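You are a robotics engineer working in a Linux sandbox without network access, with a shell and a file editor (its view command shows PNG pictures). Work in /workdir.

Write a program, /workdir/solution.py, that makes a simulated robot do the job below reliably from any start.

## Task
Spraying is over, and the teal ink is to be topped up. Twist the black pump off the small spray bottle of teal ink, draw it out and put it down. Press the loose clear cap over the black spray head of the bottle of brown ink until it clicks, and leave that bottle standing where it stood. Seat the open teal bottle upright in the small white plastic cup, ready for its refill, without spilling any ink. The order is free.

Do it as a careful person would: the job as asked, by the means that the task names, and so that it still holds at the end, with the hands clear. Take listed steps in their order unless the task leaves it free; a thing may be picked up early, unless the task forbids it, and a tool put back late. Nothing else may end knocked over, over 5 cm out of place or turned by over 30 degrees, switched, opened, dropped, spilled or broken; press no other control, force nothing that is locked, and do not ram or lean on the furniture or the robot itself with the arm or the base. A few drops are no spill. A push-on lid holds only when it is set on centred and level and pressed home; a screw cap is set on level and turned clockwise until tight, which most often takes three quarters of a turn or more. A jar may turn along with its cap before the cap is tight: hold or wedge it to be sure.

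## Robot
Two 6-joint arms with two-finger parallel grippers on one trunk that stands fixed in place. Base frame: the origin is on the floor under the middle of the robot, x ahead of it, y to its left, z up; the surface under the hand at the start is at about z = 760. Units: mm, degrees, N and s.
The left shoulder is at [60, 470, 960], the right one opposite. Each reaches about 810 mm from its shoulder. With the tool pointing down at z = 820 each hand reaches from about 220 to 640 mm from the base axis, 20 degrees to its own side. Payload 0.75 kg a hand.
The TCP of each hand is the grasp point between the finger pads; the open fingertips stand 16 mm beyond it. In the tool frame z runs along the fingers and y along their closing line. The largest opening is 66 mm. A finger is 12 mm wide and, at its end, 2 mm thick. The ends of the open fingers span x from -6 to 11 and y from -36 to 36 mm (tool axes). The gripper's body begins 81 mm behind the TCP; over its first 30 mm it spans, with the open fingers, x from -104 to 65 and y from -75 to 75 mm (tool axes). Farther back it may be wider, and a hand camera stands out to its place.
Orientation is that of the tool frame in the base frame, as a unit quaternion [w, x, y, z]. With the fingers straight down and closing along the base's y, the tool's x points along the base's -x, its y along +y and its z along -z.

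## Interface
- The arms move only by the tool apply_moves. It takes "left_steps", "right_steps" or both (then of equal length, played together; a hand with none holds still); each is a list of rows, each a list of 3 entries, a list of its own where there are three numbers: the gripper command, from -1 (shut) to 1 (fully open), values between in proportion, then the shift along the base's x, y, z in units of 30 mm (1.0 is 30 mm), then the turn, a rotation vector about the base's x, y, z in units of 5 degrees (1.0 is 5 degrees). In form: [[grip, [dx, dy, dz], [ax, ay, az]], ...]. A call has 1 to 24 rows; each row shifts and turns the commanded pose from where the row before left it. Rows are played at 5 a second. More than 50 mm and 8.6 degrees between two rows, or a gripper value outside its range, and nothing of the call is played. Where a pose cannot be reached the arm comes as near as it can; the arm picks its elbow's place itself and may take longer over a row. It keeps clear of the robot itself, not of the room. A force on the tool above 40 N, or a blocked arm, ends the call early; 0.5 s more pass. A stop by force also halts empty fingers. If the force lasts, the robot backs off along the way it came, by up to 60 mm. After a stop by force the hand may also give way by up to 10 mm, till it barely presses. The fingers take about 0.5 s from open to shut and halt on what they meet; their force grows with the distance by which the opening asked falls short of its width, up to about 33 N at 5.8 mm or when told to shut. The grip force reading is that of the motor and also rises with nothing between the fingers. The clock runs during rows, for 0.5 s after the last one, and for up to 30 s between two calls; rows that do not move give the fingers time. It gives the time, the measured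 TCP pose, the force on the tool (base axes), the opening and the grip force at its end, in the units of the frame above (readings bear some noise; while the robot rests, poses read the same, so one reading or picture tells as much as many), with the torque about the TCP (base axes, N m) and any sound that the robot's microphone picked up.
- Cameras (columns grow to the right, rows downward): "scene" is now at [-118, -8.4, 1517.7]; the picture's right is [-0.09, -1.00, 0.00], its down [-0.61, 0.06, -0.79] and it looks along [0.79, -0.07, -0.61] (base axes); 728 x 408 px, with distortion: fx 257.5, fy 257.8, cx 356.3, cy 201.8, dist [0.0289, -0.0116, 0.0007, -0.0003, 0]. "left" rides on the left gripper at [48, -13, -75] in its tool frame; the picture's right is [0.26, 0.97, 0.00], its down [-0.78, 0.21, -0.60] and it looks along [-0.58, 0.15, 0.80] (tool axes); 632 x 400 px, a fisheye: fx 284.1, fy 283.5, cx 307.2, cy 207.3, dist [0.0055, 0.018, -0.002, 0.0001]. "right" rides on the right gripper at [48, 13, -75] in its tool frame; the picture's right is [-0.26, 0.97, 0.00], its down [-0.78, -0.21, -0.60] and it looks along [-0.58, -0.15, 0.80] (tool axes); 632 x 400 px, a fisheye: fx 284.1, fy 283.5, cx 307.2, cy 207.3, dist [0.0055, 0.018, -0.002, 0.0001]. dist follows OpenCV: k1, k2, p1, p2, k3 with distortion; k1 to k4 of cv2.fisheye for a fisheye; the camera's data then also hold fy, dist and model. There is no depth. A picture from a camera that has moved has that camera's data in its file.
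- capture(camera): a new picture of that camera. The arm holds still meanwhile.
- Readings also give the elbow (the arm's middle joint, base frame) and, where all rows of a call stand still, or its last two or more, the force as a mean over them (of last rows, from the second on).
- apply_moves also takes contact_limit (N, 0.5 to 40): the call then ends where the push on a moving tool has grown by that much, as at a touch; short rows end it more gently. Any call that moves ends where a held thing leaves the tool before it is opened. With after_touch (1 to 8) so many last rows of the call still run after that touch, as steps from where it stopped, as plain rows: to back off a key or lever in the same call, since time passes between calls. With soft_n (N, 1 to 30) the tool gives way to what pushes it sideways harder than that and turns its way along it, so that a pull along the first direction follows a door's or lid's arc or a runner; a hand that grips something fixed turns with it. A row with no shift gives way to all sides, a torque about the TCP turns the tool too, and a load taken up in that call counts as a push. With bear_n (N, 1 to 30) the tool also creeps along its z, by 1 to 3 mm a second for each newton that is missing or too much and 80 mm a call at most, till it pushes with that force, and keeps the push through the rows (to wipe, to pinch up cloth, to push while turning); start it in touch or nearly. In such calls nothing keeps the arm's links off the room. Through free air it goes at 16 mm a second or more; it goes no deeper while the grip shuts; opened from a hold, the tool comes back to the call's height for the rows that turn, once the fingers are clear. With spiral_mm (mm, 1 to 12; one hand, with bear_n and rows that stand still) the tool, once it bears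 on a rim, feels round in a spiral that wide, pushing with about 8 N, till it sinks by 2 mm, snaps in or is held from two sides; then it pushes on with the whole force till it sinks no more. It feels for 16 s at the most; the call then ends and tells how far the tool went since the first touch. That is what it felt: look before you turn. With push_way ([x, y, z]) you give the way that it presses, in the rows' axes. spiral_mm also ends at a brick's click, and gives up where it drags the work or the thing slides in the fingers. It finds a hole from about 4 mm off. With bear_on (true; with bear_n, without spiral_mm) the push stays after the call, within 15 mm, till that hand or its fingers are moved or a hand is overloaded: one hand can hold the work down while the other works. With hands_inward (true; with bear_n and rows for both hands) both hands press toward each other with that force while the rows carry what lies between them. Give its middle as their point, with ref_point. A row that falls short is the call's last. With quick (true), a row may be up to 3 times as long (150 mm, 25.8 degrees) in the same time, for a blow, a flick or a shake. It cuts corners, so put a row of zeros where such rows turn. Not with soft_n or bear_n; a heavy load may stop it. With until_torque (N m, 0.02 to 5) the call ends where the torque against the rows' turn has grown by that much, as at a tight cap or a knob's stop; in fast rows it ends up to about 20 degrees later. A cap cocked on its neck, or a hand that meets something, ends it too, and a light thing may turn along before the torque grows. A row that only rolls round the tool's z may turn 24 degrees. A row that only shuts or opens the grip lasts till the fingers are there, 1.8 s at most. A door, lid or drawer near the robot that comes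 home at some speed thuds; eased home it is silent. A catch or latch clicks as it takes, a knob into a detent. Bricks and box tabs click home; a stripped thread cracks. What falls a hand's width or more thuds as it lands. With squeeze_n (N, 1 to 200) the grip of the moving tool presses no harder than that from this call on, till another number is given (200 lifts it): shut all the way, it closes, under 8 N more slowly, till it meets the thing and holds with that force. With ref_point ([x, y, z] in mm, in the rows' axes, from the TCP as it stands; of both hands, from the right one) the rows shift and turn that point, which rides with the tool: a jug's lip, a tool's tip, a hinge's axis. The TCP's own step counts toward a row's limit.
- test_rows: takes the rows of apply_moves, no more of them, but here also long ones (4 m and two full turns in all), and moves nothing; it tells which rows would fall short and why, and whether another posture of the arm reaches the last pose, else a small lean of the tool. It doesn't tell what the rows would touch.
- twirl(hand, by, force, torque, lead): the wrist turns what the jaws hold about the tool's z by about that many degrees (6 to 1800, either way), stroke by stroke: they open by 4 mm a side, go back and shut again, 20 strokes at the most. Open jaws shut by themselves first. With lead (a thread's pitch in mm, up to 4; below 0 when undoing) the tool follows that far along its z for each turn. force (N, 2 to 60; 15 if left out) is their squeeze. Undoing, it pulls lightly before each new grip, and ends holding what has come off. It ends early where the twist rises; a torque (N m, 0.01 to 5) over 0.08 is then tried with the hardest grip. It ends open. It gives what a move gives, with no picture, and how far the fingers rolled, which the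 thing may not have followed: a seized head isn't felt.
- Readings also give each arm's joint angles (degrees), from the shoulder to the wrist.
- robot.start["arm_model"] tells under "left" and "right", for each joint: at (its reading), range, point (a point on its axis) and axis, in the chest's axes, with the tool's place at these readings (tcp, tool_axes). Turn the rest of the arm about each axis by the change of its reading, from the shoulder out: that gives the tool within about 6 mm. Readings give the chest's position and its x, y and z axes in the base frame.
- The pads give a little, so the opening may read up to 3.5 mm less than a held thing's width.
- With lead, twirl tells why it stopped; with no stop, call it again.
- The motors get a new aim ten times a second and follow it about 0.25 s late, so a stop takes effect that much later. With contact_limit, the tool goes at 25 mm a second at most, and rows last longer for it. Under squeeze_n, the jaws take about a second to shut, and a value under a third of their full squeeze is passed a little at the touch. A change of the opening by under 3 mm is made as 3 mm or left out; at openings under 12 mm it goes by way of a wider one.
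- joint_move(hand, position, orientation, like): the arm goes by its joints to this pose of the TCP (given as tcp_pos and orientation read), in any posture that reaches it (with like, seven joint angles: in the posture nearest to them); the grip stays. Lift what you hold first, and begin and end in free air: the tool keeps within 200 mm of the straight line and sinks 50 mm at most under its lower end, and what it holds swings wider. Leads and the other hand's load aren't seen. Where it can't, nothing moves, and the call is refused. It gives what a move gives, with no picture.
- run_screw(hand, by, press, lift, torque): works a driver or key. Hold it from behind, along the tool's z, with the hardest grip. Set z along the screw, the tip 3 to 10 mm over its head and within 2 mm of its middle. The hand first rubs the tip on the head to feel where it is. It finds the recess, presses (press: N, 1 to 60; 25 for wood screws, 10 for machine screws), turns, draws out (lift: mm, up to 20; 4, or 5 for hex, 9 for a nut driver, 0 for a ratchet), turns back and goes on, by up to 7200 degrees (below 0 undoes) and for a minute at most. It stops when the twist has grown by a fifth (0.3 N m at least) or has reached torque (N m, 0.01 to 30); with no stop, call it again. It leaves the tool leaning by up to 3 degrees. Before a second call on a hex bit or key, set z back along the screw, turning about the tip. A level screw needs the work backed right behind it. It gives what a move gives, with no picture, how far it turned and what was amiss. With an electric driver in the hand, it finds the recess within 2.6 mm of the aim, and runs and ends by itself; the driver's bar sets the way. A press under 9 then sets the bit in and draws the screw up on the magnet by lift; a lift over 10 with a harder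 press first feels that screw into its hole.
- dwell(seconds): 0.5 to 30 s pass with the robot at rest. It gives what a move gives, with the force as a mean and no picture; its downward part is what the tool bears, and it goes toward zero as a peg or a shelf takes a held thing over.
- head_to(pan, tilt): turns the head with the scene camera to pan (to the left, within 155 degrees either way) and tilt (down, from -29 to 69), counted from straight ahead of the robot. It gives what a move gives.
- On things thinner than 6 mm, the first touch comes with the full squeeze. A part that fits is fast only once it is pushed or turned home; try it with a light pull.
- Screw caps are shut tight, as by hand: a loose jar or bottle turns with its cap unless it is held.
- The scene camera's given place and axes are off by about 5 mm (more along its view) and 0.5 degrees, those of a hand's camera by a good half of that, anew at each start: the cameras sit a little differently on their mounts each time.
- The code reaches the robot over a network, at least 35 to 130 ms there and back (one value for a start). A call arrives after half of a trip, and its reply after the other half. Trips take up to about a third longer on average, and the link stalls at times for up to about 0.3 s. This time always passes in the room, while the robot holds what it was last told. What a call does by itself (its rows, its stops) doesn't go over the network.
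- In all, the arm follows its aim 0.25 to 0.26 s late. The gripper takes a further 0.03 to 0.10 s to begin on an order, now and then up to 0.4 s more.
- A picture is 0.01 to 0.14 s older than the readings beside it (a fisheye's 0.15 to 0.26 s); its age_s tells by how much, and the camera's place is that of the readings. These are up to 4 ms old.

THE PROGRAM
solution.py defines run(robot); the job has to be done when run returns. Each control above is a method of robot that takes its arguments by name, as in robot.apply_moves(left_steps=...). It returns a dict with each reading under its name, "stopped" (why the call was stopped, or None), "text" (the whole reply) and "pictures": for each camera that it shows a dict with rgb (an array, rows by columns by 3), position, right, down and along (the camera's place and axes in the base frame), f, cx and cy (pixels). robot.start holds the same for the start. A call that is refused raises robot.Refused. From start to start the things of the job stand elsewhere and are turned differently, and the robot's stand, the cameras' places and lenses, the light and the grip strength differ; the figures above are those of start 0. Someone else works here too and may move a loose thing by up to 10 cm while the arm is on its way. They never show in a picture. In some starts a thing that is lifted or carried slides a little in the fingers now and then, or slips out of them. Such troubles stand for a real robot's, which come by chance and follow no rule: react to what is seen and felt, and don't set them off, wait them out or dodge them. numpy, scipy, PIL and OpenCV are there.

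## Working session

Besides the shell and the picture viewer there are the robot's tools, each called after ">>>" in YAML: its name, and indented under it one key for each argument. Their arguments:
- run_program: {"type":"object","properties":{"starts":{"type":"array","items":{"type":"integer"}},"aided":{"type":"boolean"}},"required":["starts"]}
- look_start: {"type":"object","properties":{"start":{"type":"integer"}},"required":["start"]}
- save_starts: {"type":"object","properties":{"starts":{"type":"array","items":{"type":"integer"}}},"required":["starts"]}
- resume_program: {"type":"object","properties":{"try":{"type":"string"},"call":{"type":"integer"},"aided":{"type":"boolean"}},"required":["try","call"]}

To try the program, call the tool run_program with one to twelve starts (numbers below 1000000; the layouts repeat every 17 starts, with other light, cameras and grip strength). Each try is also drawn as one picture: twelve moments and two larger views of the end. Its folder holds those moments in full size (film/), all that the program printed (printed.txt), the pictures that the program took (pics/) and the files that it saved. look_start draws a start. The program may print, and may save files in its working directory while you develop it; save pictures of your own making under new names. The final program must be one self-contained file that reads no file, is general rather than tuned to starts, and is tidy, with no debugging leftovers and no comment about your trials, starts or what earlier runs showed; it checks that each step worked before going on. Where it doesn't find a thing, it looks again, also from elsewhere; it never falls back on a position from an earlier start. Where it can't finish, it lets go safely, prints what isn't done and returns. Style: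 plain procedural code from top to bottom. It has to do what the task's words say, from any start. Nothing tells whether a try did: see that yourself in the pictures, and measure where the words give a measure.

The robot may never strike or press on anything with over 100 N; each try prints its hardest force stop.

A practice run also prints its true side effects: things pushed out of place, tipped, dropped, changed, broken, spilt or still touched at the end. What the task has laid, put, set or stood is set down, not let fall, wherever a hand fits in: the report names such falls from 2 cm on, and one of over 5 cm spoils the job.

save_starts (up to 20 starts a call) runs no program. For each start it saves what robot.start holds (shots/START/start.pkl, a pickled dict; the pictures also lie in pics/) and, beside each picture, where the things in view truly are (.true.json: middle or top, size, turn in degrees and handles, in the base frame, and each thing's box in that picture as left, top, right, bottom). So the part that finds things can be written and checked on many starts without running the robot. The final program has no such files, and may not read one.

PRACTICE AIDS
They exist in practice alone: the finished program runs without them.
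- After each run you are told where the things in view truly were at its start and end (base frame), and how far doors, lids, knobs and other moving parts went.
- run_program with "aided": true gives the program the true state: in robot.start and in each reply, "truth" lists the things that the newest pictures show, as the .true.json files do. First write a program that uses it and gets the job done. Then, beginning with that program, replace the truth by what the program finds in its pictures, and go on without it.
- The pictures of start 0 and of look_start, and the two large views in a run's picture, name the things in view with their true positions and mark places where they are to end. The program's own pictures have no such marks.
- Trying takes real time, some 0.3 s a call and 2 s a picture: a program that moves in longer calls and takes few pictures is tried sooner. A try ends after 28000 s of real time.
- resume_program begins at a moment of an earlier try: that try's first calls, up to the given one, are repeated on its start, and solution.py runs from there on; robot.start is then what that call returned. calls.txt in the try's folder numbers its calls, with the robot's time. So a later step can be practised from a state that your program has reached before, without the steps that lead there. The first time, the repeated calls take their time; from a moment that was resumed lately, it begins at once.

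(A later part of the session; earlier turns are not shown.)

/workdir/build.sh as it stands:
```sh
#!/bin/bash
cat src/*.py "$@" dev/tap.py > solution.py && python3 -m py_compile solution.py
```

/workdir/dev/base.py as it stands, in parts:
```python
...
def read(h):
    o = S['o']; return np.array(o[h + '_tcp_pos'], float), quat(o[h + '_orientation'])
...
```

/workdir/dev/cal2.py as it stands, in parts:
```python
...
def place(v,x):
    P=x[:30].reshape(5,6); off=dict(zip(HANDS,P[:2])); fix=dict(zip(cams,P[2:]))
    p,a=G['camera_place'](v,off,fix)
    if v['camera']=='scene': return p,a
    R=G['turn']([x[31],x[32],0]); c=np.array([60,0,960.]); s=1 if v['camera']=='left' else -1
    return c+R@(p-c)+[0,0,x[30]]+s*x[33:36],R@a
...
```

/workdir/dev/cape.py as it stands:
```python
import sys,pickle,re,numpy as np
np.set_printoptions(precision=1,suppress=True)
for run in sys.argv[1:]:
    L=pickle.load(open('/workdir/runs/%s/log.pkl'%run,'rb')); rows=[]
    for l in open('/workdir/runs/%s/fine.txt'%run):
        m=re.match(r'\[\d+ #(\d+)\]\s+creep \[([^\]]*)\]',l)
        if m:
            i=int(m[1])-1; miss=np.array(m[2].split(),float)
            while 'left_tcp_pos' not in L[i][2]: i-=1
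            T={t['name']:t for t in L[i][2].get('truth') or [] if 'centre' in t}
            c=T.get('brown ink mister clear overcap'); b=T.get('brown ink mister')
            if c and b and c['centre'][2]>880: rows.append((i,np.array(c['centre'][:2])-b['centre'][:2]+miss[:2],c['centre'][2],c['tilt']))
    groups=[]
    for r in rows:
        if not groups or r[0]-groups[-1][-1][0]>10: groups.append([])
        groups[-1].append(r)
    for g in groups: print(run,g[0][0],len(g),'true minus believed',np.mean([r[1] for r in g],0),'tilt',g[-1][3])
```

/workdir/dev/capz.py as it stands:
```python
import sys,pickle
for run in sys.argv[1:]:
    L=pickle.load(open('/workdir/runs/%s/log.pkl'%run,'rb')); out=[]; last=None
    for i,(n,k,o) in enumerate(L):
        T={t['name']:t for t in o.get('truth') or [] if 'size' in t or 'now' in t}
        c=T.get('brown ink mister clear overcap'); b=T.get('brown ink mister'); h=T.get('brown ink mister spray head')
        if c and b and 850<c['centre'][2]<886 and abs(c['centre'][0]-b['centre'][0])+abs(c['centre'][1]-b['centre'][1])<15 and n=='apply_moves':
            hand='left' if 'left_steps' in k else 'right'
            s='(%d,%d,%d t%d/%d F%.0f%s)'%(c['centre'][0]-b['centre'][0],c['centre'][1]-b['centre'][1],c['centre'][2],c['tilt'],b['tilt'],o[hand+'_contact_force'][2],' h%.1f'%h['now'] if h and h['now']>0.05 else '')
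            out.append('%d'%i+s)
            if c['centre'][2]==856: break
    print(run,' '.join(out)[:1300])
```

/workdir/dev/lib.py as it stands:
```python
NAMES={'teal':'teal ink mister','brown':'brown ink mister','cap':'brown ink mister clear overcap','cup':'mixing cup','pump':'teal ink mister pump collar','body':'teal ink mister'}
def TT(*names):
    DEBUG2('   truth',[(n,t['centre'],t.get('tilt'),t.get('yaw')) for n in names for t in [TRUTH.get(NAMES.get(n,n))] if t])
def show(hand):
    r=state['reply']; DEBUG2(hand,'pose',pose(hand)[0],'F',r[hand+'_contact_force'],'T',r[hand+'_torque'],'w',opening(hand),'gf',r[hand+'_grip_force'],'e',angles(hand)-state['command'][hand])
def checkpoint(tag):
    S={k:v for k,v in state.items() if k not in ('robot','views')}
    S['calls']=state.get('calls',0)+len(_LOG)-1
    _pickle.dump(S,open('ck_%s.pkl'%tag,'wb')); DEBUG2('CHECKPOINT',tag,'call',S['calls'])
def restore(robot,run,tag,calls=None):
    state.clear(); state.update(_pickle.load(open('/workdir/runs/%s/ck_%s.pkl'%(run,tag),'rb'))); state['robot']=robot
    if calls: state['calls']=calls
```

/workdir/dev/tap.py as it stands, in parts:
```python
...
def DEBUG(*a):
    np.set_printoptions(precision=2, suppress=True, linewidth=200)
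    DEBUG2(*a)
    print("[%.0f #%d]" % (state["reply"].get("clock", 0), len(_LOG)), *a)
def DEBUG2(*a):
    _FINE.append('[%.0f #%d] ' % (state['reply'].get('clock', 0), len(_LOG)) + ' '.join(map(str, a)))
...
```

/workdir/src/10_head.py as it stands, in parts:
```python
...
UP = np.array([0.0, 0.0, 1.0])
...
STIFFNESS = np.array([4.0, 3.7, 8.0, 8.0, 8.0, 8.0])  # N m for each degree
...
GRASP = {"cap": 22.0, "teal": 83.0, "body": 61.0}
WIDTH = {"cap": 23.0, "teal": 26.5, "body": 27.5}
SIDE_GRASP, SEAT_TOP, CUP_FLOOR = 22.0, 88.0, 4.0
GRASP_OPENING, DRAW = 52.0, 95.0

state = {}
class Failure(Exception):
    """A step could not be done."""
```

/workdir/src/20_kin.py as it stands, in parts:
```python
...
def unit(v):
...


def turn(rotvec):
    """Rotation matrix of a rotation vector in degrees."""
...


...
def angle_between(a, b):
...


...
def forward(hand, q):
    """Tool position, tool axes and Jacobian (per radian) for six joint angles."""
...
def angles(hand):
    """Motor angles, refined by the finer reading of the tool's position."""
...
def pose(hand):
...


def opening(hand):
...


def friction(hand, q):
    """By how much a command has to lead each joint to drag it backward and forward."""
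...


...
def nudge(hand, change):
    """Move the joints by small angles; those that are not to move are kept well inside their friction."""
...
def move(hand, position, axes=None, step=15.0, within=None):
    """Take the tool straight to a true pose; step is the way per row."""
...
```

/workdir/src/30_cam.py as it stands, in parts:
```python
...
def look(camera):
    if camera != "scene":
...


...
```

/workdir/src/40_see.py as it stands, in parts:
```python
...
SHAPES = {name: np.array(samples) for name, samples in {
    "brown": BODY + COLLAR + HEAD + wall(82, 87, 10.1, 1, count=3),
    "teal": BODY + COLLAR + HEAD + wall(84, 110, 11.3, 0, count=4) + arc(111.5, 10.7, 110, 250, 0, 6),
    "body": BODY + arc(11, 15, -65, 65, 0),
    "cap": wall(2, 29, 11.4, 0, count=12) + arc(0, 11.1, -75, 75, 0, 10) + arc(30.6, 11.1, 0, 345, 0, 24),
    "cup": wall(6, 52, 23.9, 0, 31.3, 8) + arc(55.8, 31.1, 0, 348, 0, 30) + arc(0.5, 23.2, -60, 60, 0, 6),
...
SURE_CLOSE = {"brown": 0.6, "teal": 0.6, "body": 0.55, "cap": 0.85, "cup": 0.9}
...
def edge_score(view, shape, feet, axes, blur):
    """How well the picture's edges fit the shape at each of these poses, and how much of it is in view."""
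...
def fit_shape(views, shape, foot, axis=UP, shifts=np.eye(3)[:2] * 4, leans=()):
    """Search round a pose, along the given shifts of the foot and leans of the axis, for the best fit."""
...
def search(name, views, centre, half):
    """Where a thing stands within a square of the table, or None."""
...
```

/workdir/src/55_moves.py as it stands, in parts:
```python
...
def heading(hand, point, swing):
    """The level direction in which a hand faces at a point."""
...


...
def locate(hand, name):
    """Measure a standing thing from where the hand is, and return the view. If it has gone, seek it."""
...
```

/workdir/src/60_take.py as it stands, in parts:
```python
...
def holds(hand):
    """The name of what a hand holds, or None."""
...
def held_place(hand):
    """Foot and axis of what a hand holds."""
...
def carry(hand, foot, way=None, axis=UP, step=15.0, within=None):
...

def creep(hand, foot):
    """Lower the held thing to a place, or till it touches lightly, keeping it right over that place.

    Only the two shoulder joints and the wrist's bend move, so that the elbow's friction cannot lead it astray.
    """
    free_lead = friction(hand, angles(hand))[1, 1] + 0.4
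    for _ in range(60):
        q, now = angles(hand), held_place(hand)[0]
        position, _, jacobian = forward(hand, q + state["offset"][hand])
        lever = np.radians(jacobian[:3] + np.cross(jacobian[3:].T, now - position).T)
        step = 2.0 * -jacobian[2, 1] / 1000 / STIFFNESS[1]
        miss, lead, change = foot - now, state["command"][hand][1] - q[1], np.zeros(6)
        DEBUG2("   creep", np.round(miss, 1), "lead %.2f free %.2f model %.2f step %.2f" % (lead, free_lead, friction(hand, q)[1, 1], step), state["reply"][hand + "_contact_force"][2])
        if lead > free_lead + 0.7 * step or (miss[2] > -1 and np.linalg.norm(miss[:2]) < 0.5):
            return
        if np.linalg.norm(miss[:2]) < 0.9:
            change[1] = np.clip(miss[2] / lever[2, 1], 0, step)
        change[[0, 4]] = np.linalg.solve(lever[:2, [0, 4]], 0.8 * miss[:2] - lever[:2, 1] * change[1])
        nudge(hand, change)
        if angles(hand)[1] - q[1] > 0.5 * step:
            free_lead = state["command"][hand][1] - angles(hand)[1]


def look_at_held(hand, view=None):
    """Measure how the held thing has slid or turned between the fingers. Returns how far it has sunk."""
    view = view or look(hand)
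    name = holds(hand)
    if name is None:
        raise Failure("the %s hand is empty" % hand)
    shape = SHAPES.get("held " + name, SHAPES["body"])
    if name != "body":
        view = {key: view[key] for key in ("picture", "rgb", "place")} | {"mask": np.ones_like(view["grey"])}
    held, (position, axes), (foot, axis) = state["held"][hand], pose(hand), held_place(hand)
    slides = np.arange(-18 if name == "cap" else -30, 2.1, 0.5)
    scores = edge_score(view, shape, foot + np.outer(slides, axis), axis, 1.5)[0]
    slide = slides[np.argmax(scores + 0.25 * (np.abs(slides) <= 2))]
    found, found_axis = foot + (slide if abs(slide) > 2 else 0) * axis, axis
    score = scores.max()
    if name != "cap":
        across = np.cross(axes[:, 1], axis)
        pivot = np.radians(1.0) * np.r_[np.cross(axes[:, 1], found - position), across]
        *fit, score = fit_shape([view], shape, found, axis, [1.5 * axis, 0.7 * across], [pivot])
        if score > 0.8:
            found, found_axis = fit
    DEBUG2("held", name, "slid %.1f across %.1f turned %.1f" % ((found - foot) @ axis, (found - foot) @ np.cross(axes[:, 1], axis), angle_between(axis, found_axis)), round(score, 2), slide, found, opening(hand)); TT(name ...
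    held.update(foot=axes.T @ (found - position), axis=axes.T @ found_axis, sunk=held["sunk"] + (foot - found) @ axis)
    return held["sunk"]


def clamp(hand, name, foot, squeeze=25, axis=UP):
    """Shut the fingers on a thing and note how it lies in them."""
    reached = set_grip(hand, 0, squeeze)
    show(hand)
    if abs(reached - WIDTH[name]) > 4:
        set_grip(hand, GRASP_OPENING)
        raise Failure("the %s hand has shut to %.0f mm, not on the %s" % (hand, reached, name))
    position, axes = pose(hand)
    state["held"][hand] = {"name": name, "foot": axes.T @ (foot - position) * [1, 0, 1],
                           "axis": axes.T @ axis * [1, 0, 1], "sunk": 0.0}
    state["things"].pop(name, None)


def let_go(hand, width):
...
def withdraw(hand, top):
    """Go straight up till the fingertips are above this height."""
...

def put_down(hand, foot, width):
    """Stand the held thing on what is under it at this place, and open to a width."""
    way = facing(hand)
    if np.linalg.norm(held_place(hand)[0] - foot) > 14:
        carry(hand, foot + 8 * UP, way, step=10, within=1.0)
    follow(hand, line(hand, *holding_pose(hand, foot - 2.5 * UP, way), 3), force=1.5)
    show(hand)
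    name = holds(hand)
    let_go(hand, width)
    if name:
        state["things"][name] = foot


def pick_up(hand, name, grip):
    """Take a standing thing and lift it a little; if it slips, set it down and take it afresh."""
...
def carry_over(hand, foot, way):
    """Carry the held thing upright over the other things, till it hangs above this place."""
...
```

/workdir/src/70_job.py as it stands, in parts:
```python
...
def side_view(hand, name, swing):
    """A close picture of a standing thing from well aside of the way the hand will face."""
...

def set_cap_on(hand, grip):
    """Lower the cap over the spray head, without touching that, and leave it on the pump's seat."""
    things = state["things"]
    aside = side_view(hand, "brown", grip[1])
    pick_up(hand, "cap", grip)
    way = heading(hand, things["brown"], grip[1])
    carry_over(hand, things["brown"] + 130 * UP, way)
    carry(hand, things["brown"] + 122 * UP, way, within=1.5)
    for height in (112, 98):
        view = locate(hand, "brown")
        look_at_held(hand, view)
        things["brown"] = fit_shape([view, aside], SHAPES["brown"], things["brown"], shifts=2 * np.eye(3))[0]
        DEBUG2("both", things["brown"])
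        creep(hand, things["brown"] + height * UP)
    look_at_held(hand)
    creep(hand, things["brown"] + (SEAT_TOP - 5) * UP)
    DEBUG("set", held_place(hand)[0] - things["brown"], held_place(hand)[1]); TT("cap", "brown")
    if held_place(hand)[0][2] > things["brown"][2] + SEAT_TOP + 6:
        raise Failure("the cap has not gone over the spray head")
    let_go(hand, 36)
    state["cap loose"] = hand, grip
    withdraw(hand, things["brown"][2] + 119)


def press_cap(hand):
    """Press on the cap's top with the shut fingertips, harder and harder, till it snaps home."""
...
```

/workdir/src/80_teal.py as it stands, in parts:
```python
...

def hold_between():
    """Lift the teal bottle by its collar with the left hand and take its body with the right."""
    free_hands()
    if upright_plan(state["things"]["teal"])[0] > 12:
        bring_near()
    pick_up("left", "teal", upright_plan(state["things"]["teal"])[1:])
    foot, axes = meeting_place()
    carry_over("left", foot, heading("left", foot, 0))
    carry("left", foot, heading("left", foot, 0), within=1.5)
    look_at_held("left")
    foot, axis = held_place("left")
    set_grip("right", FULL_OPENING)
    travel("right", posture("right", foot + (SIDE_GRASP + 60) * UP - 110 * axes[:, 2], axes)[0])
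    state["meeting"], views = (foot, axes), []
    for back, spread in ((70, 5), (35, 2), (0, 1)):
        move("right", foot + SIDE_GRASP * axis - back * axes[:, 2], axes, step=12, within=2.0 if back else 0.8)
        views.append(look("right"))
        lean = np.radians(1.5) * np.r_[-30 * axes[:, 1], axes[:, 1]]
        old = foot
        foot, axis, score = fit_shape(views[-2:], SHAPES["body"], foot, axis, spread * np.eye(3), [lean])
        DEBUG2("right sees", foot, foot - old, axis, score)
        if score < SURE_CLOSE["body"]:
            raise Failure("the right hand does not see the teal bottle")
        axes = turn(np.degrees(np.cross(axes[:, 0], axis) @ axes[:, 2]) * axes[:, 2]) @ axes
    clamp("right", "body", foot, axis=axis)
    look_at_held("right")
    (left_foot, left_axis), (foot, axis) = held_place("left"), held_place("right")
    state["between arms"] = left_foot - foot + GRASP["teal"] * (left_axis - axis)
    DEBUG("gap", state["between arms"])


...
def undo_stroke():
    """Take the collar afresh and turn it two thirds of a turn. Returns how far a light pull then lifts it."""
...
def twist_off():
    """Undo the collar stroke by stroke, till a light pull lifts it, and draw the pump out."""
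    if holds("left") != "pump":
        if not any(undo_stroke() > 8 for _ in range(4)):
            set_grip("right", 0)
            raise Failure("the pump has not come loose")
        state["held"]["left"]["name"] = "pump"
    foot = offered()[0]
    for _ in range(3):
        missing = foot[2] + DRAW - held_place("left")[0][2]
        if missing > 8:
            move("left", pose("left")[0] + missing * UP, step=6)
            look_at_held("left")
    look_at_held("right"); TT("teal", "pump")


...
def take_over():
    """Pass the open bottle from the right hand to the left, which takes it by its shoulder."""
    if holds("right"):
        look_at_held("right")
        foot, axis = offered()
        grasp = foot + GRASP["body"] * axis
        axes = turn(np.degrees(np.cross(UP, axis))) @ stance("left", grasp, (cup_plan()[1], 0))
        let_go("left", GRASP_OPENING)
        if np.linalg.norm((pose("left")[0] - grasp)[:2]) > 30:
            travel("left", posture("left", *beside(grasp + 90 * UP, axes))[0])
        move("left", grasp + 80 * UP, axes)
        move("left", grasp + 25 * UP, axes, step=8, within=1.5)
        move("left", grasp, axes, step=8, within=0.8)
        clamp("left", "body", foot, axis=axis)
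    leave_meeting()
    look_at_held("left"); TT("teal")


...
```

View /workdir/pics/sheet.png

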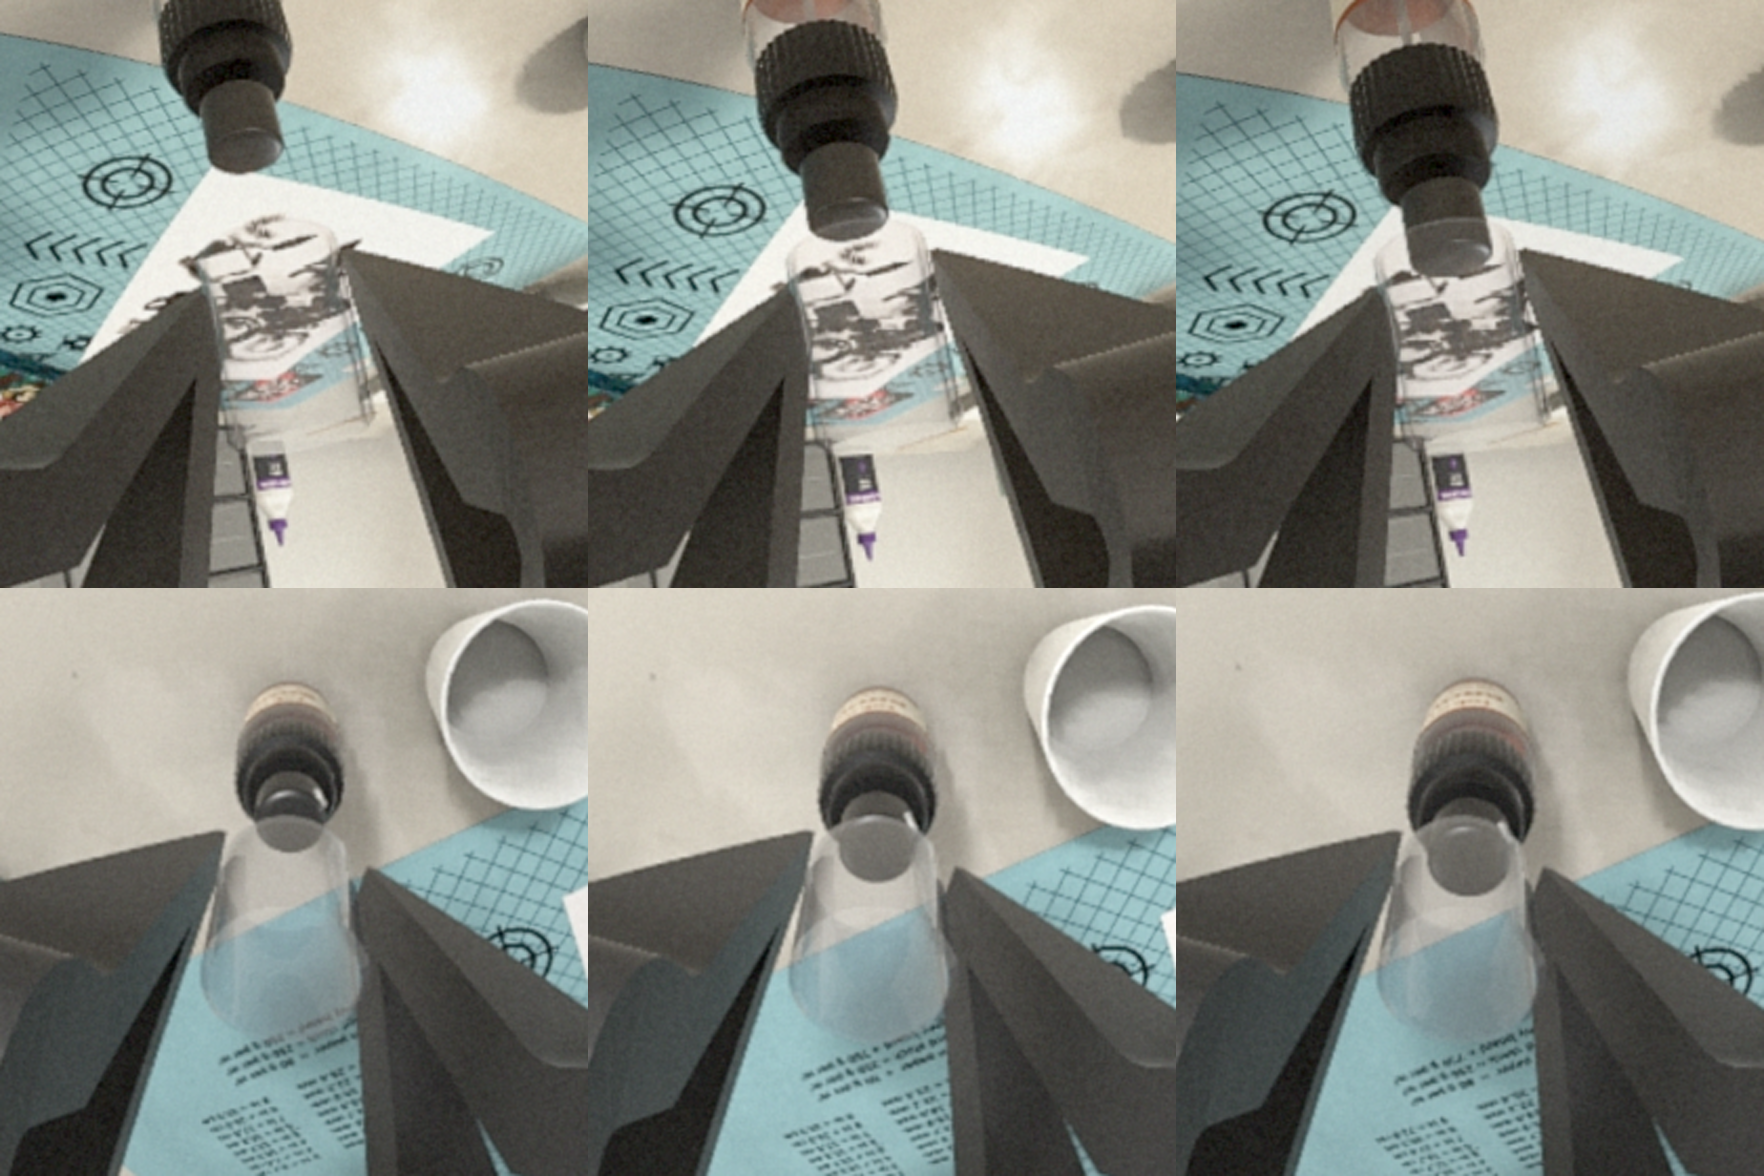

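```bash
cd /workdir; cat > dev/ed.py <<'E'
def sub(f,a,b):
    f='/workdir/src/'+f; s=open(f).read(); assert s.count(a)==1,(f,a,s.count(a)); open(f,'w').write(s.replace(a,b))
def fn(f,name,new):
    """replace a top-level function"""
    import re
    f='/workdir/src/'+f; s=open(f).read(); a=s.index('def %s('%name); m=re.search(r'\n\n\n(?=\S)|\n*\Z',s[a:])
    open(f,'w').write(s[:a]+new.strip('\n')+s[a+m.start():])
E
cd dev; python3 - <<'E'
from ed import *
fn('60_take.py','creep','''
def creep(hand, foot):
    """Lower the held thing to a place, or till it touches lightly, keeping it right over that place.

    Only the two shoulder joints and the wrist's bend move, so that the elbow's friction cannot lead it astray.
    """
    free_leads = []
    for _ in range(70):
        q, now = angles(hand), held_place(hand)[0]
        position, _, jacobian = forward(hand, q + state["offset"][hand])
        lever = np.radians(jacobian[:3] + np.cross(jacobian[3:].T, now - position).T)
        step = CREEP_FORCE * -jacobian[2, 1] / 1000 / STIFFNESS[1]
        miss, lead, change = foot - now, state["command"][hand][1] - q[1], np.zeros(6)
        DEBUG2("   creep", np.round(miss, 1), "lead %.2f model %.2f step %.2f" % (lead, friction(hand, q)[1, 1], step), state["reply"][hand + "_contact_force"][2])
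        if miss[2] > -1 or lead > max(free_leads or [friction(hand, q)[1, 1] + 0.3]) + 0.3:
            return
        if np.linalg.norm(miss[:2]) < (1.0 if lead < max(free_leads or [0.0]) + 0.05 else 2.0):
            change[1] = step
        change[[0, 4]] = np.linalg.solve(lever[:2, [0, 4]], 0.6 * miss[:2] - lever[:2, 1] * change[1])
        nudge(hand, change)
        if angles(hand)[1] - q[1] > 0.5 * step:
            free_leads.append(state["command"][hand][1] - angles(hand)[1])
''')
sub('10_head.py','GRASP_OPENING, DRAW = 52.0, 95.0','GRASP_OPENING, DRAW, CREEP_FORCE = 52.0, 95.0, 2.0')
sub('10_head.py','"body": 27.5}','"body": 28.0}')
sub('10_head.py','"cap": 23.0, "teal": 26.5','"cap": 23.5, "teal": 26.0')
sub('10_head.py','SIDE_GRASP, SEAT_TOP, CUP_FLOOR = 22.0, 88.0, 4.0','SIDE_GRASP, SIDE_DEPTH, SEAT_TOP, CUP_FLOOR = 22.0, 6.5, 88.0, 4.0')
sub('60_take.py','WIDTH[name]) > 4:','WIDTH[name]) > 2.7:')
fn('60_take.py','look_at_held','''
def look_at_held(hand, view=None):
    """Measure how the held thing has slid or turned between the fingers. Returns how far it has sunk."""
    view = view or look(hand)
    name = holds(hand)
    if name is None:
        raise Failure("the %s hand is empty" % hand)
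    shape = SHAPES.get("held " + name, SHAPES["body"])
    if name != "body":
        view = {key: view[key] for key in ("picture", "rgb", "place")} | {"mask": np.ones_like(view["grey"])}
    held, (position, axes), (foot, axis) = state["held"][hand], pose(hand), held_place(hand)
    slides = np.arange(-18 if name == "cap" else -30, 2.1, 0.5)
    scores = edge_score(view, shape, foot + np.outer(slides, axis), axis, 1.5)[0]
    slide = slides[np.argmax(scores + 0.25 * (np.abs(slides) <= 2))]
    fits = [(foot + (slide if abs(slide) > 2 else 0) * axis, axis, scores.max())]
    if name != "cap":
        across = np.cross(axes[:, 1], axis)
        pivot = np.radians(1.0) * np.r_[np.cross(axes[:, 1], foot - position), across]
        for start, spread in ((fits[0][0], 1.2), (foot, 3.0), (foot, 6.0)):
            if len(fits) == 1 or max(fit[2] for fit in fits) < 1.0:
                fits.append(fit_shape([view], shape, start, axis, [spread * axis, spread * across, 0.7 * axes[:, 1]],
                                      [spread * pivot]))
    found, found_axis, score = max(fits[-3:], key=lambda fit: fit[2])
    DEBUG2("held", name, "slid %.1f across %.1f turned %.1f" % ((found - foot) @ axis, (found - foot) @ np.cross(axes[:, 1], axis), angle_between(axis, found_axis)), round(score, 2), len(fits), found, opening(hand), "tool", axes.T @ (found - position)); TT(name)
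    if score > 0.65:
        held.update(foot=axes.T @ (found - position), axis=axes.T @ found_axis, sunk=held["sunk"] + (foot - found) @ axis)
    return held["sunk"]
''')
fn('60_take.py','put_down','''
def put_down(hand, foot, width):
    """Lower the held thing at this place till it stands, and open to a width."""
    if np.linalg.norm(held_place(hand)[0] - foot) > 16:
        carry(hand, foot + 10 * UP, step=10, within=2.0)
    creep(hand, foot - 25 * UP)
    show(hand); DEBUG2("put", held_place(hand)[0] - foot)
    name = holds(hand)
    let_go(hand, width)
    if name:
        state["things"][name] = foot
''')
fn('70_job.py','set_cap_on','''
def set_cap_on(hand, grip):
    """Lower the cap over the spray head, without pressing that, and leave it on the pump's seat."""
    things = state["things"]
    aside = side_view(hand, "brown", grip[1])
    pick_up(hand, "cap", grip)
    way = heading(hand, things["brown"], grip[1])
    leaning = unit(UP - np.tan(np.radians(2.5)) * way)
    carry_over(hand, things["brown"] + 130 * UP, way)
    for short in CAP_SHORT + np.array([0.0, 1.0, -1.0]):
        for height, within in ((126, None), (116, 1.5)):
            carry(hand, things["brown"] + height * UP - short * way, way, leaning, within=within)
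            view = locate(hand, "brown")
            look_at_held(hand, view)
            things["brown"] = fit_shape([view, aside], SHAPES["brown"], things["brown"], shifts=2 * np.eye(3))[0]
            DEBUG2("both", things["brown"])
        creep(hand, things["brown"] + (SEAT_TOP - 5) * UP - short * way)
        look_at_held(hand)
        DEBUG("set", held_place(hand)[0] - things["brown"], held_place(hand)[1]); TT("cap", "brown")
        if held_place(hand)[0][2] < things["brown"][2] + SEAT_TOP + 10:
            let_go(hand, 36)
            state["cap loose"] = hand, grip
            return withdraw(hand, things["brown"][2] + 119)
    raise Failure("the cap does not go over the spray head")
''')
sub('10_head.py','GRASP_OPENING, DRAW, CREEP_FORCE = 52.0, 95.0, 2.0','''GRASP_OPENING, DRAW, CREEP_FORCE = 52.0, 95.0, 2.0
CAP_SHORT = 1.7  # the clear cap's outline shows this much nearer to the hand's camera than it is''')
sub('80_teal.py','''    state["meeting"], views = (foot, axes), []
    for back, spread in ((70, 5), (35, 2), (0, 1)):
        move("right", foot + SIDE_GRASP * axis - back * axes[:, 2], axes, step=12, within=2.0 if back else 0.8)
        views.append(look("right"))
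        lean = np.radians(1.5) * np.r_[-30 * axes[:, 1], axes[:, 1]]
        old = foot
        foot, axis, score = fit_shape(views[-2:], SHAPES["body"], foot, axis, spread * np.eye(3), [lean])
        DEBUG2("right sees", foot, foot - old, axis, score)
        if score < SURE_CLOSE["body"]:
            raise Failure("the right hand does not see the teal bottle")
        axes = turn(np.degrees(np.cross(axes[:, 0], axis) @ axes[:, 2]) * axes[:, 2]) @ axes
    clamp("right", "body", foot, axis=axis)
''','''    state["meeting"] = foot, axes
    for back, spread in ((70, 6), (35, 3), (SIDE_DEPTH + 6, 2), (SIDE_DEPTH, 1.5)):
        move("right", foot + SIDE_GRASP * axis - back * axes[:, 2], axes, step=12, within=2.0 if back > 30 else 1.0)
        foot, axis = sight_body("right", foot, axis, spread)
        axes = turn(np.degrees(np.cross(axes[:, 0], axis) @ axes[:, 2]) * axes[:, 2]) @ axes
    clamp("right", "body", foot, axis=axis)
''')
sub('80_teal.py','''def hold_between():''','''def sight_body(hand, foot, axis, spread):
    """Measure foot and axis of the teal bottle, held by the other hand, from this one."""
    view, leans = look(hand), [np.radians(1.5) * np.r_[-30 * way, way] for way in np.eye(3)[:2]]
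    for wider in (1, 2, 3):
        *found, score = fit_shape([view], SHAPES["body"], foot, axis, wider * spread * np.eye(3), leans)
        DEBUG2(hand, "sees", found[0], found[0] - foot, found[1], score)
        if score > 0.8:
            return found
    raise Failure("the %s hand does not see the teal bottle" % hand)


def hold_between():''')
sub('80_teal.py','undo_stroke() > 8','undo_stroke() > 5.5')
sub('80_teal.py','''        move("left", grasp + 25 * UP, axes, step=8, within=1.5)
''','''        move("left", grasp + 25 * UP, axes, step=8, within=1.5)
        try: sight_body("left", foot, axis, 1.5)
        except Failure: pass
''')
E
cd ..; ./build.sh dev/lib.py
```

```text
(no output)
```

>>> run_program:
  starts: [6,22,7,10]
  aided: true

```text
start 6: the program ran to its end; ended at 493 s after 411 calls; force stops 0; side effects: none; picture: runs/025_start6/film.png
truly, at the start (base frame, mm): teal ink mister middle [686.0, 474.0, 797.0], turned -45.0 degrees; brown ink mister pump collar middle [580.0, 580.0, 806.0], turned -45.0 degrees; mixing cup top [387.0, 762.0, 764.0], turned -15.0 degrees; brown ink mister spray head middle [580.0, 580.0, 859.0], slid to -0.0 (shut 0.0, open 5.0); brown ink mister clear overcap middle [445.0, 587.0, 775.0], turned -45.0 degrees; brown ink mister middle [580.0, 580.0, 797.0], turned -45.0 degrees; teal ink mister spray head middle [686.0, 474.0, 859.0], slid to -0.0 (shut 0.0, open 5.0); teal ink mister clear overcap middle [686.0, 474.0, 856.0], turned -45.0 degrees; teal ink mister pump collar middle [686.0, 474.0, 806.0], turned -45.0 degrees; mixing cup middle [387.0, 762.0, 788.0], turned -15.0 degrees
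truly, at the end (base frame, mm): teal ink mister middle [390.0, 766.0, 801.0], turned 34.0 degrees; brown ink mister pump collar middle [580.0, 580.0, 806.0], turned -45.0 degrees; mixing cup top [389.0, 763.0, 764.0], turned -15.0 degrees; mixing cup middle [389.0, 763.0, 788.0], turned -15.0 degrees
truly, parts that move: brown ink mister spray head slides from 0 (shut) to 5 (open) mm: -0 at the start, -0 to -0 on the way, -0 at the end; teal ink mister spray head slides from 0 (shut) to 5 (open) mm: -0 at the start, -0 to -0 on the way, -0 at the end
[85 #71] plan 3.0354513495848785 [5, 0] left
[172 #165] set [-0.03 -0.25 86.96] [-0.02 -0.01  1.  ]
[187 #177] press 8 [ 0.07 -0.17  1.72] [-14.4, -3.5, 6.7]
[188 #178] press 13 [-0.53  0.24 -2.15] [-3.9, -1.5, 15.2]
[188 #179]   TEXT apply_moves ['heard: snap']
[189 #179] press 18 [-0.02  0.51 -3.42] [6.9, 1.8, 25.5]
[200 #190] relay 24.74814288708784 left [30, 0] [570.18 467.89 760.  ]
[320 #299] gap [-6.62 -3.95 -3.88]
[337 #308] stroke 2.1066321681998943
[358 #318] stroke 7.708996624515976
[367 #324] pump spot 5.333977087315397 1493 [591.18 425.89 760.  ] [ 0.44  0.63 -0.64]
[487 #407] seated [-0.1   1.53  4.  ] 1.0938820741663047
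The job is done.
cpu 31.816593065

start 22: the program ran to its end; ended at 435 s after 371 calls; force stops 0; side effects: none; picture: runs/025_start22/film.png
truly, at the start (base frame, mm): teal ink mister middle [474.0, 262.0, 797.0], turned -45.0 degrees; brown ink mister pump collar middle [368.0, 368.0, 806.0], turned -45.0 degrees; mixing cup top [330.0, 431.0, 764.0], turned 85.0 degrees; brown ink mister spray head middle [368.0, 368.0, 859.0], slid to -0.0 (shut 0.0, open 5.0); mixing cup middle [330.0, 431.0, 788.0], turned 85.0 degrees; brown ink mister middle [368.0, 368.0, 797.0], turned -45.0 degrees; teal ink mister spray head middle [474.0, 262.0, 859.0], slid to -0.0 (shut 0.0, open 5.0); teal ink mister clear overcap middle [474.0, 262.0, 856.0], turned -45.0 degrees; teal ink mister pump collar middle [474.0, 262.0, 806.0], turned -45.0 degrees; brown ink mister clear overcap middle [233.0, 375.0, 775.0], turned -45.0 degrees; filigree diamond ornament middle [423.0, 639.0, 763.0], turned -45.0 degrees; keyhole ornament middle [412.0, 674.0, 763.0], turned -45.0 degrees; scroll ornament middle [465.0, 666.0, 763.0], turned -45.0 degrees; paint-stained paper sheet middle [427.0, 682.0, 762.0], its own corners [[249.0, 645.0, 761.0], [403.0, 502.0, 761.0], [595.0, 717.0, 778.0], [451.0, 862.0, 765.0]], 100% lying open; silicone craft mat middle [519.0, 647.0, 760.0], turned -45.0 degrees; acanthus leaf ornament middle [395.0, 710.0, 764.0], turned -45.0 degrees
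truly, at the end (base frame, mm): teal ink mister middle [333.0, 431.0, 801.0], turned -22.0 degrees; brown ink mister pump collar middle [368.0, 367.0, 806.0], turned -44.0 degrees; mixing cup top [331.0, 431.0, 764.0], turned 85.0 degrees; brown ink mister spray head middle [368.0, 367.0, 859.0], slid to -0.0 (shut 0.0, open 5.0); brown ink mister clear overcap middle [368.0, 367.0, 856.0], turned -34.0 degrees; mixing cup middle [331.0, 431.0, 788.0], turned 85.0 degrees; brown ink mister middle [368.0, 367.0, 797.0], turned -44.0 degrees; filigree diamond ornament middle [423.0, 639.0, 763.0], turned -45.0 degrees; keyhole ornament middle [412.0, 674.0, 763.0], turned -45.0 degrees; paint-stained paper sheet middle [427.0, 682.0, 762.0], its own corners [[249.0, 645.0, 761.0], [403.0, 502.0, 761.0], [595.0, 717.0, 778.0], [451.0, 862.0, 765.0]], 100% lying open; scroll ornament middle [465.0, 666.0, 763.0], turned -45.0 degrees; acanthus leaf ornament middle [395.0, 710.0, 764.0], turned -45.0 degrees; clock dial ornament middle [458.0, 709.0, 763.0], turned -45.0 degrees; silicone craft mat middle [519.0, 647.0, 760.0], turned -45.0 degrees; water mister middle [519.0, 736.0, 776.0], turned 68.0 degrees; paper violet middle [153.0, 777.0, 789.0], turned -45.0 degrees
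truly, parts that move: brown ink mister spray head slides from 0 (shut) to 5 (open) mm: -0 at the start, -0 to 2.6 on the way, -0 at the end; teal ink mister spray head slides from 0 (shut) to 5 (open) mm: -0 at the start, -0 to -0 on the way, -0 at the end
[85 #71] plan 42.980085902898836 [0, 20] left
[148 #136]   TEXT apply_moves ['heard: click']
[164 #156] set [-1.06 -0.31 88.61] [ 0.01 -0.01  1.  ]
[177 #167] press 8 [-0.05 -0.39  3.97] [0.8, 0.3, 9.3]
[178 #168] press 13 [ 0.66 -0.08  1.42] [6.7, -1.0, 16.5]
[179 #169] press 18 [ 0.78 -0.7  -0.9 ] [4.3, -1.1, 21.4]
[179 #170]   TEXT apply_moves ['heard: snap']
[180 #170] press 23 [ 1.06 -0.57 -1.66] [3.0, -1.8, 30.7]
The teal has slid in the fingers; taking it afresh.
[267 #254] gap [ 2.49 -1.81 -0.23]
[284 #263] stroke 2.4562563346289608
[305 #273] stroke 10.823252271876527
[313 #279] pump spot 4.734393389319852 751 [501.01 179.12 760.  ] [-0.05 -0.76 -0.64]
[430 #367] seated [-0.5   0.62  4.  ] 1.186386556013599
The job is done.
cpu 28.363459267

start 7: the program ran to its end; ended at 507 s after 420 calls; force stops 0; side effects: none; picture: runs/025_start7/film.png
truly, at the start (base frame, mm): teal ink mister middle [420.0, -150.0, 797.0], turned -90.0 degrees; brown ink mister pump collar middle [420.0, 0.0, 806.0], turned -90.0 degrees; mixing cup top [398.0, 204.0, 764.0], turned 55.0 degrees; teal ink mister spray head middle [420.0, -150.0, 859.0], slid to -0.0 (shut 0.0, open 5.0); teal ink mister clear overcap middle [420.0, -150.0, 856.0], turned -90.0 degrees; teal ink mister pump collar middle [420.0, -150.0, 806.0], turned -90.0 degrees; brown ink mister spray head middle [420.0, 0.0, 859.0], slid to -0.0 (shut 0.0, open 5.0); brown ink mister clear overcap middle [330.0, 100.0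, 775.0], turned -90.0 degrees; mixing cup middle [398.0, 204.0, 788.0], turned 55.0 degrees; brown ink mister middle [420.0, 0.0, 797.0], turned -90.0 degrees; felt wax dauber middle [550.0, -380.0, 793.0], turned -90.0 degrees; filigree diamond ornament middle [651.0, 153.0, 763.0], turned -90.0 degrees; keyhole ornament middle [668.0, 185.0, 763.0], turned -90.0 degrees
truly, at the end (base frame, mm): teal ink mister middle [402.0, 203.0, 801.0], turned -14.0 degrees; brown ink mister pump collar middle [420.0, -1.0, 806.0], turned -91.0 degrees; mixing cup top [399.0, 203.0, 764.0], turned 55.0 degrees; teal ink mister pump collar middle [325.0, 301.0, 775.0], turned 143.0 degrees; teal ink mister clear overcap middle [352.0, 343.0, 773.0], turned 143.0 degrees; teal ink mister spray head middle [354.0, 345.0, 773.0], slid to -0.0 (shut 0.0, open 5.0); mixing cup middle [399.0, 203.0, 788.0], turned 55.0 degrees; felt wax dauber middle [550.0, -380.0, 793.0], turned -90.0 degrees; paper violet middle [558.0, 442.0, 789.0], turned -90.0 degrees; brown ink mister spray head middle [420.0, -1.0, 859.0], slid to -0.0 (shut 0.0, open 5.0); brown ink mister clear overcap middle [420.0, -1.0, 856.0], turned -88.0 degrees; paper violet middle [556.0, 498.0, 789.0], turned -90.0 degrees
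truly, parts that move: teal ink mister spray head slides from 0 (shut) to 5 (open) mm: -0 at the start, -0 to -0 on the way, -0 at the end; brown ink mister spray head slides from 0 (shut) to 5 (open) mm: -0 at the start, -0 to -0 on the way, -0 at the end
[94 #71] plan 12.376906559400624 [20, 0] left
[175 #155] set [-0.05  0.08 88.67] [-0.01  0.02  1.  ]
[189 #166] press 8 [ 0.62 -0.41  3.91] [4.7, -4.7, 11.4]
[190 #167] press 13 [-0.77  1.22 -1.61] [-6.4, 8.6, 13.1]
[190 #168]   TEXT apply_moves ['heard: snap']
[191 #168] press 18 [ 0.75 -1.62 -2.4 ] [-3.2, 5.1, 21.4]
[203 #179] relay 15.576373757504342 right [0, 0] [309.63   9.39 760.  ]
[321 #284] gap [ 1.51 -5.23  0.56]
[339 #293] stroke 2.5229956992313873
[362 #306] stroke 8.703614979223971
[371 #312] pump spot 6.0 371 [330.63 303.39 760.  ] [-0.4  -0.65 -0.64]
[501 #416] seated [ 3.4  -0.28  4.  ] 1.0102081235418445
The job is done.
cpu 38.782109855

start 10: the program ran to its end; ended at 493 s after 382 calls; force stops 0; side effects: none; picture: runs/025_start10/film.png
truly, at the start (base frame, mm): teal ink mister middle [470.0, -100.0, 797.0], turned -90.0 degrees; brown ink mister pump collar middle [470.0, 50.0, 806.0], turned -90.0 degrees; mixing cup top [456.0, 158.0, 764.0], turned 87.0 degrees; teal ink mister spray head middle [470.0, -100.0, 859.0], slid to -0.0 (shut 0.0, open 5.0); teal ink mister clear overcap middle [470.0, -100.0, 856.0], turned -90.0 degrees; teal ink mister pump collar middle [470.0, -100.0, 806.0], turned -90.0 degrees; brown ink mister spray head middle [470.0, 50.0, 859.0], slid to -0.0 (shut 0.0, open 5.0); brown ink mister middle [470.0, 50.0, 797.0], turned -90.0 degrees; brown ink mister clear overcap middle [380.0, 150.0, 775.0], turned -90.0 degrees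; mixing cup middle [456.0, 158.0, 788.0], turned 87.0 degrees; felt wax dauber middle [600.0, -330.0, 793.0], turned -90.0 degrees
truly, at the end (base frame, mm): teal ink mister middle [458.0, 158.0, 801.0], turned -41.0 degrees; brown ink mister pump collar middle [470.0, 50.0, 806.0], turned -90.0 degrees; mixing cup top [457.0, 157.0, 764.0], turned 87.0 degrees; teal ink mister spray head middle [395.0, 285.0, 773.0], slid to -0.0 (shut 0.0, open 5.0); teal ink mister clear overcap middle [394.0, 283.0, 773.0], turned 132.0 degrees; teal ink mister pump collar middle [366.0, 242.0, 775.0], turned 132.0 degrees; mixing cup middle [457.0, 157.0, 788.0], turned 87.0 degrees; felt wax dauber middle [600.0, -330.0, 793.0], turned -90.0 degrees
truly, parts that move: teal ink mister spray head slides from 0 (shut) to 5 (open) mm: -0 at the start, -0 to -0 on the way, -0 at the end; brown ink mister spray head slides from 0 (shut) to 5 (open) mm: -0 at the start, -0 to -0 on the way, -0 at the end
[95 #71] plan 14.58779478569508 [20, 20] left
[169 #141] set [-0.66 -0.75 87.76] [-0.02  0.01  1.  ]
[186 #155] press 8 [ 1.91 -1.27  3.38] [-13.1, 13.6, 7.6]
[187 #156] press 13 [ 0.93  0.27 -1.45] [8.3, -9.5, 18.6]
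[187 #157]   TEXT apply_moves ['heard: snap']
[188 #157] press 18 [ 2.65 -2.08 -2.28] [9.5, -10.6, 26.3]
[200 #168] relay 24.132314641852144 right [20, 0] [357.13  54.49 760.  ]
[322 #271] gap [ 1.13 -1.71 -1.25]
[340 #280] stroke 1.679458062982576
[362 #290] stroke 10.700428660765056
[370 #296] pump spot 6.0 489 [378.13 243.49 760.  ] [-0.44 -0.62 -0.64]
[486 #378] seated [-1.01  1.95  4.  ] 1.2149284069812651
The job is done.
cpu 37.337689047
```

```bash
cd /workdir; python3 dev/cape.py 025_start6 025_start22 025_start7 025_start10; python3 dev/capz.py 025_start22 | cut -c1-900; grep -E "creep" runs/025_start22/fine.txt | sed -n '6,30p' | cut -c1-110; for r in runs/025*; do grep -h -E " sees |held body|^\S+ \S+ put " $r/fine.txt | sed 's/np.float64//g' | awk '{ if ($3=="held") printf "h%s(%s) ", $11,$12; else if ($3=="put") printf "put%s ", substr($0,index($0,"put")+4); else printf "%s:%.2f ", substr($3,1,1), $NF}'; echo; grep -h "left sees" $r/fine.txt | cut -c1-120;  grep -h "right pose" $r/fine.txt | grep -o " w [0-9.]*" | tr '\n' ' '; echo; done
```

```text
025_start6 111 13 true minus believed [-2.3 -0.6] tilt 2
025_start22 113 15 true minus believed [-2.9  0.2] tilt 1
025_start7 108 11 true minus believed [-0.1  0.8] tilt 2
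025_start10 111 15 true minus believed [-1.1 -0. ] tilt 3
025_start22 123(-3,0,885 t2/0 F4) 124(-3,0,883 t1/0 F2) 125(-3,0,882 t1/0 F3) 126(-2,0,881 t1/0 F3) 127(-2,0,881 t2/0 F5) 128(-3,0,881 t1/0 F1) 129(-3,0,879 t1/0 F3) 130(-3,0,879 t1/0 F6) 131(-2,0,879 t1/0 F7) 132(-2,0,879 t1/1 F6 h0.6) 133(-2,0,878 t1/1 F8 h1.0) 134(-3,0,878 t1/0 F7 h1.4) 135(-2,0,877 t1/0 F8 h2.1) 136(-2,0,877 t1/0 F12 h2.3) 137(-2,0,877 t1/0 F12 h2.6) 138(-3,0,872 t1/1 F5) 139(-4,0,869 t1/1 F3) 140(-3,0,869 t1/1 F4) 141(-2,0,868 t1/0 F5) 142(-2,0,867 t1/0 F4) 143(-2,0,867 t1/0 F1) 144(-3,0,865 t1/1 F3) 145(-2,0,864 t1/1 F6) 146(-2,1,864 t1/0 F7) 147(-2,1,864 t1/0 F5) 148(-2,1,864 t1/0 F8) 149(-2,1,864 t1/0 F6) 150(-2,0,863 t1/0 F9) 151(-2,1,863 t1/0 F11) 152(-2,1,863 t1/0 F11) 153(-2,1,863 t1/0 F12) 156(-2,1,863 t1/0 F1) 157(-2,1,864 t1/0 F-1) 158(-2,1,864 t1/0 F-11) 159(-2,1,864 t1/0 F-4) 162(-2,1,864 t1/0 F0) 163(-1,0,864 t1/1 F2) 164(-1,0,864 t1/1 F-1) 165(2,0,863 
[136 #120]    creep [ -0.1   0.5 -29.6] lead -0.22 model 0.10 step 0.18 2.5
[137 #121]    creep [ -1.6   0.8 -29.5] lead 0.12 model 0.10 step 0.18 5.1
[138 #122]    creep [ -1.4   0.7 -28.4] lead 0.11 model 0.10 step 0.18 4.0
[139 #123]    creep [ -0.7   0.2 -28.3] lead -0.21 model 0.10 step 0.18 0.3
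[140 #124]    creep [ -0.3   0.1 -27.9] lead 0.04 model 0.10 step 0.18 3.5
[140 #125]    creep [  0.4  -0.1 -25.5] lead -0.20 model 0.09 step 0.18 1.6
[141 #126]    creep [  0.3  -0.1 -24.4] lead -0.09 model 0.09 step 0.18 2.8
[142 #127]    creep [ -0.3   0.1 -23.3] lead -0.11 model 0.09 step 0.18 3.3
[143 #128]    creep [ -1.1   0.2 -23.1] lead 0.06 model 0.09 step 0.18 5.3
[143 #129]    creep [ -0.3   0.1 -23.1] lead -0.21 model 0.09 step 0.18 0.6
[144 #130]    creep [ -0.   -0.  -21.9] lead -0.09 model 0.09 step 0.18 2.6
[145 #131]    creep [ -0.1   0.  -21.9] lead 0.10 model 0.09 step 0.18 5.8
[146 #132]    creep [ -0.5   0.2 -21.8] lead 0.26 model 0.09 step 0.18 7.3
[146 #133]    creep [ -0.8   0.3 -21.1] lead 0.28 model 0.09 step 0.18 6.2
[147 #134]    creep [ -0.9   0.2 -20.9] lead 0.40 model 0.09 step 0.18 8.3
[148 #135]    creep [ -0.1   0.2 -20.4] lead 0.47 model 0.09 step 0.18 6.6
[149 #136]    creep [ -0.5   0.3 -19.7] lead 0.45 model 0.09 step 0.18 8.2
[149 #137]    creep [ -0.6   0.4 -19.4] lead 0.55 model 0.09 step 0.18 11.8
[150 #138]    creep [ -0.6   0.2 -19. ] lead 0.65 model 0.09 step 0.18 11.7
[151 #139]    creep [  0.9  -0.1 -14.2] lead -0.01 model 0.08 step 0.18 4.8
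[152 #140]    creep [  1.6  -0.3 -11.6] lead -0.29 model 0.08 step 0.18 3.2
[152 #141]    creep [  0.6  -0.4 -11.6] lead -0.29 model 0.08 step 0.18 4.1
[153 #142]    creep [ -0.2   0.7 -10.5] lead -0.09 model 0.08 step 0.18 5.4
[154 #143]    creep [-0.5  1.  -9.6] lead -0.05 model 0.08 step 0.18 4.4
[155 #144]    creep [-0.1  0.5 -9.6] lead -0.20 model 0.08 step 0.18 1.2
put[0.82 1.53 0.57] r:1.43 r:1.56 r:1.58 r:1.64 h1.21(2) h1.21(2) h1.37(2) h1.47(2) h1.43(2) l:0.94 h1.2(2) h1.28(2) h1.39(2) h1.5(2) put[ 1.28 -0.77  0.79] 
[427 #329] left sees [302.19 137.2  939.51] [ 0.94 -0.88  0.23] [0.   0.02 1.  ] 0.9379768205578299
 w 26.0  w 26.0  w 27.5  w 26.2  w 26.2 
put[ 1.86 -0.45 -1.05] r:1.44 r:1.46 r:1.53 r:1.59 h1.16(2) h1.14(2) h1.04(2) h1.11(2) h1.14(2) l:0.73 l:0.79 l:0.79 h1.03(2) h1.02(2) h1.17(2) h1.22(2) put[ 1.43 -0.01 -0.39] 
[366 #311] left sees [300.46 131.67 943.34] [ 3.55 -2.77  0.68] [-0.01  0.04  1.  ] 0.7297251023700686
[366 #311] left sees [300.24 130.27 943.79] [ 3.33 -4.17  1.13] [0.   0.07 1.  ] 0.7904956101129456
[366 #311] left sees [300.32 130.19 943.63] [ 3.42 -4.25  0.96] [0.   0.07 1.  ] 0.7928502964675666
 w 28.1  w 25.5  w 25.5 
put[ 2.06 -0.52 -0.41] r:1.32 r:1.36 r:1.45 r:1.41 h1.09(2) h1.09(2) h1.03(2) h1.11(2) h1.4(2) l:0.60 l:0.79 l:0.80 h1.03(3) h1.25(2) h1.22(2) h1.42(2) put[ 1.35  1.31 -0.18] 
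[420 #355] left sees [301.19 132.76 941.72] [ 2.25 -1.93  0.19] [0.02 0.06 1.  ] 0.6035595142803353
[420 #355] left sees [303.99 129.73 944.73] [ 5.05 -4.96  3.2 ] [-0.01  0.08  1.  ] 0.7862709240326918
[420 #355] left sees [303.98 129.85 945.33] [ 5.04 -4.84  3.8 ] [-0.01  0.08  1.  ] 0.7999859314278156
 w 28.2  w 25.9  w 25.9 
put[ 0.91  2.36 -1.46] r:1.57 r:1.74 r:1.88 r:1.90 h1.39(2) h1.42(2) h1.11(2) h1.19(2) h1.18(2) l:0.65 l:0.81 h0.91(4) h1.05(2) h1.06(2) h1.14(2) put[ 1.96 -1.61 -2.26] 
[424 #343] left sees [298.26 129.52 944.92] [ 1.19 -3.91  1.3 ] [0.02 0.11 0.99] 0.6518765913219807
[424 #343] left sees [301.56 127.75 943.77] [ 4.49 -5.68  0.14] [-0.01  0.07  1.  ] 0.8096132320387155
 w 26.1  w 26.1  w 27.9  w 25.9  w 25.9 
```

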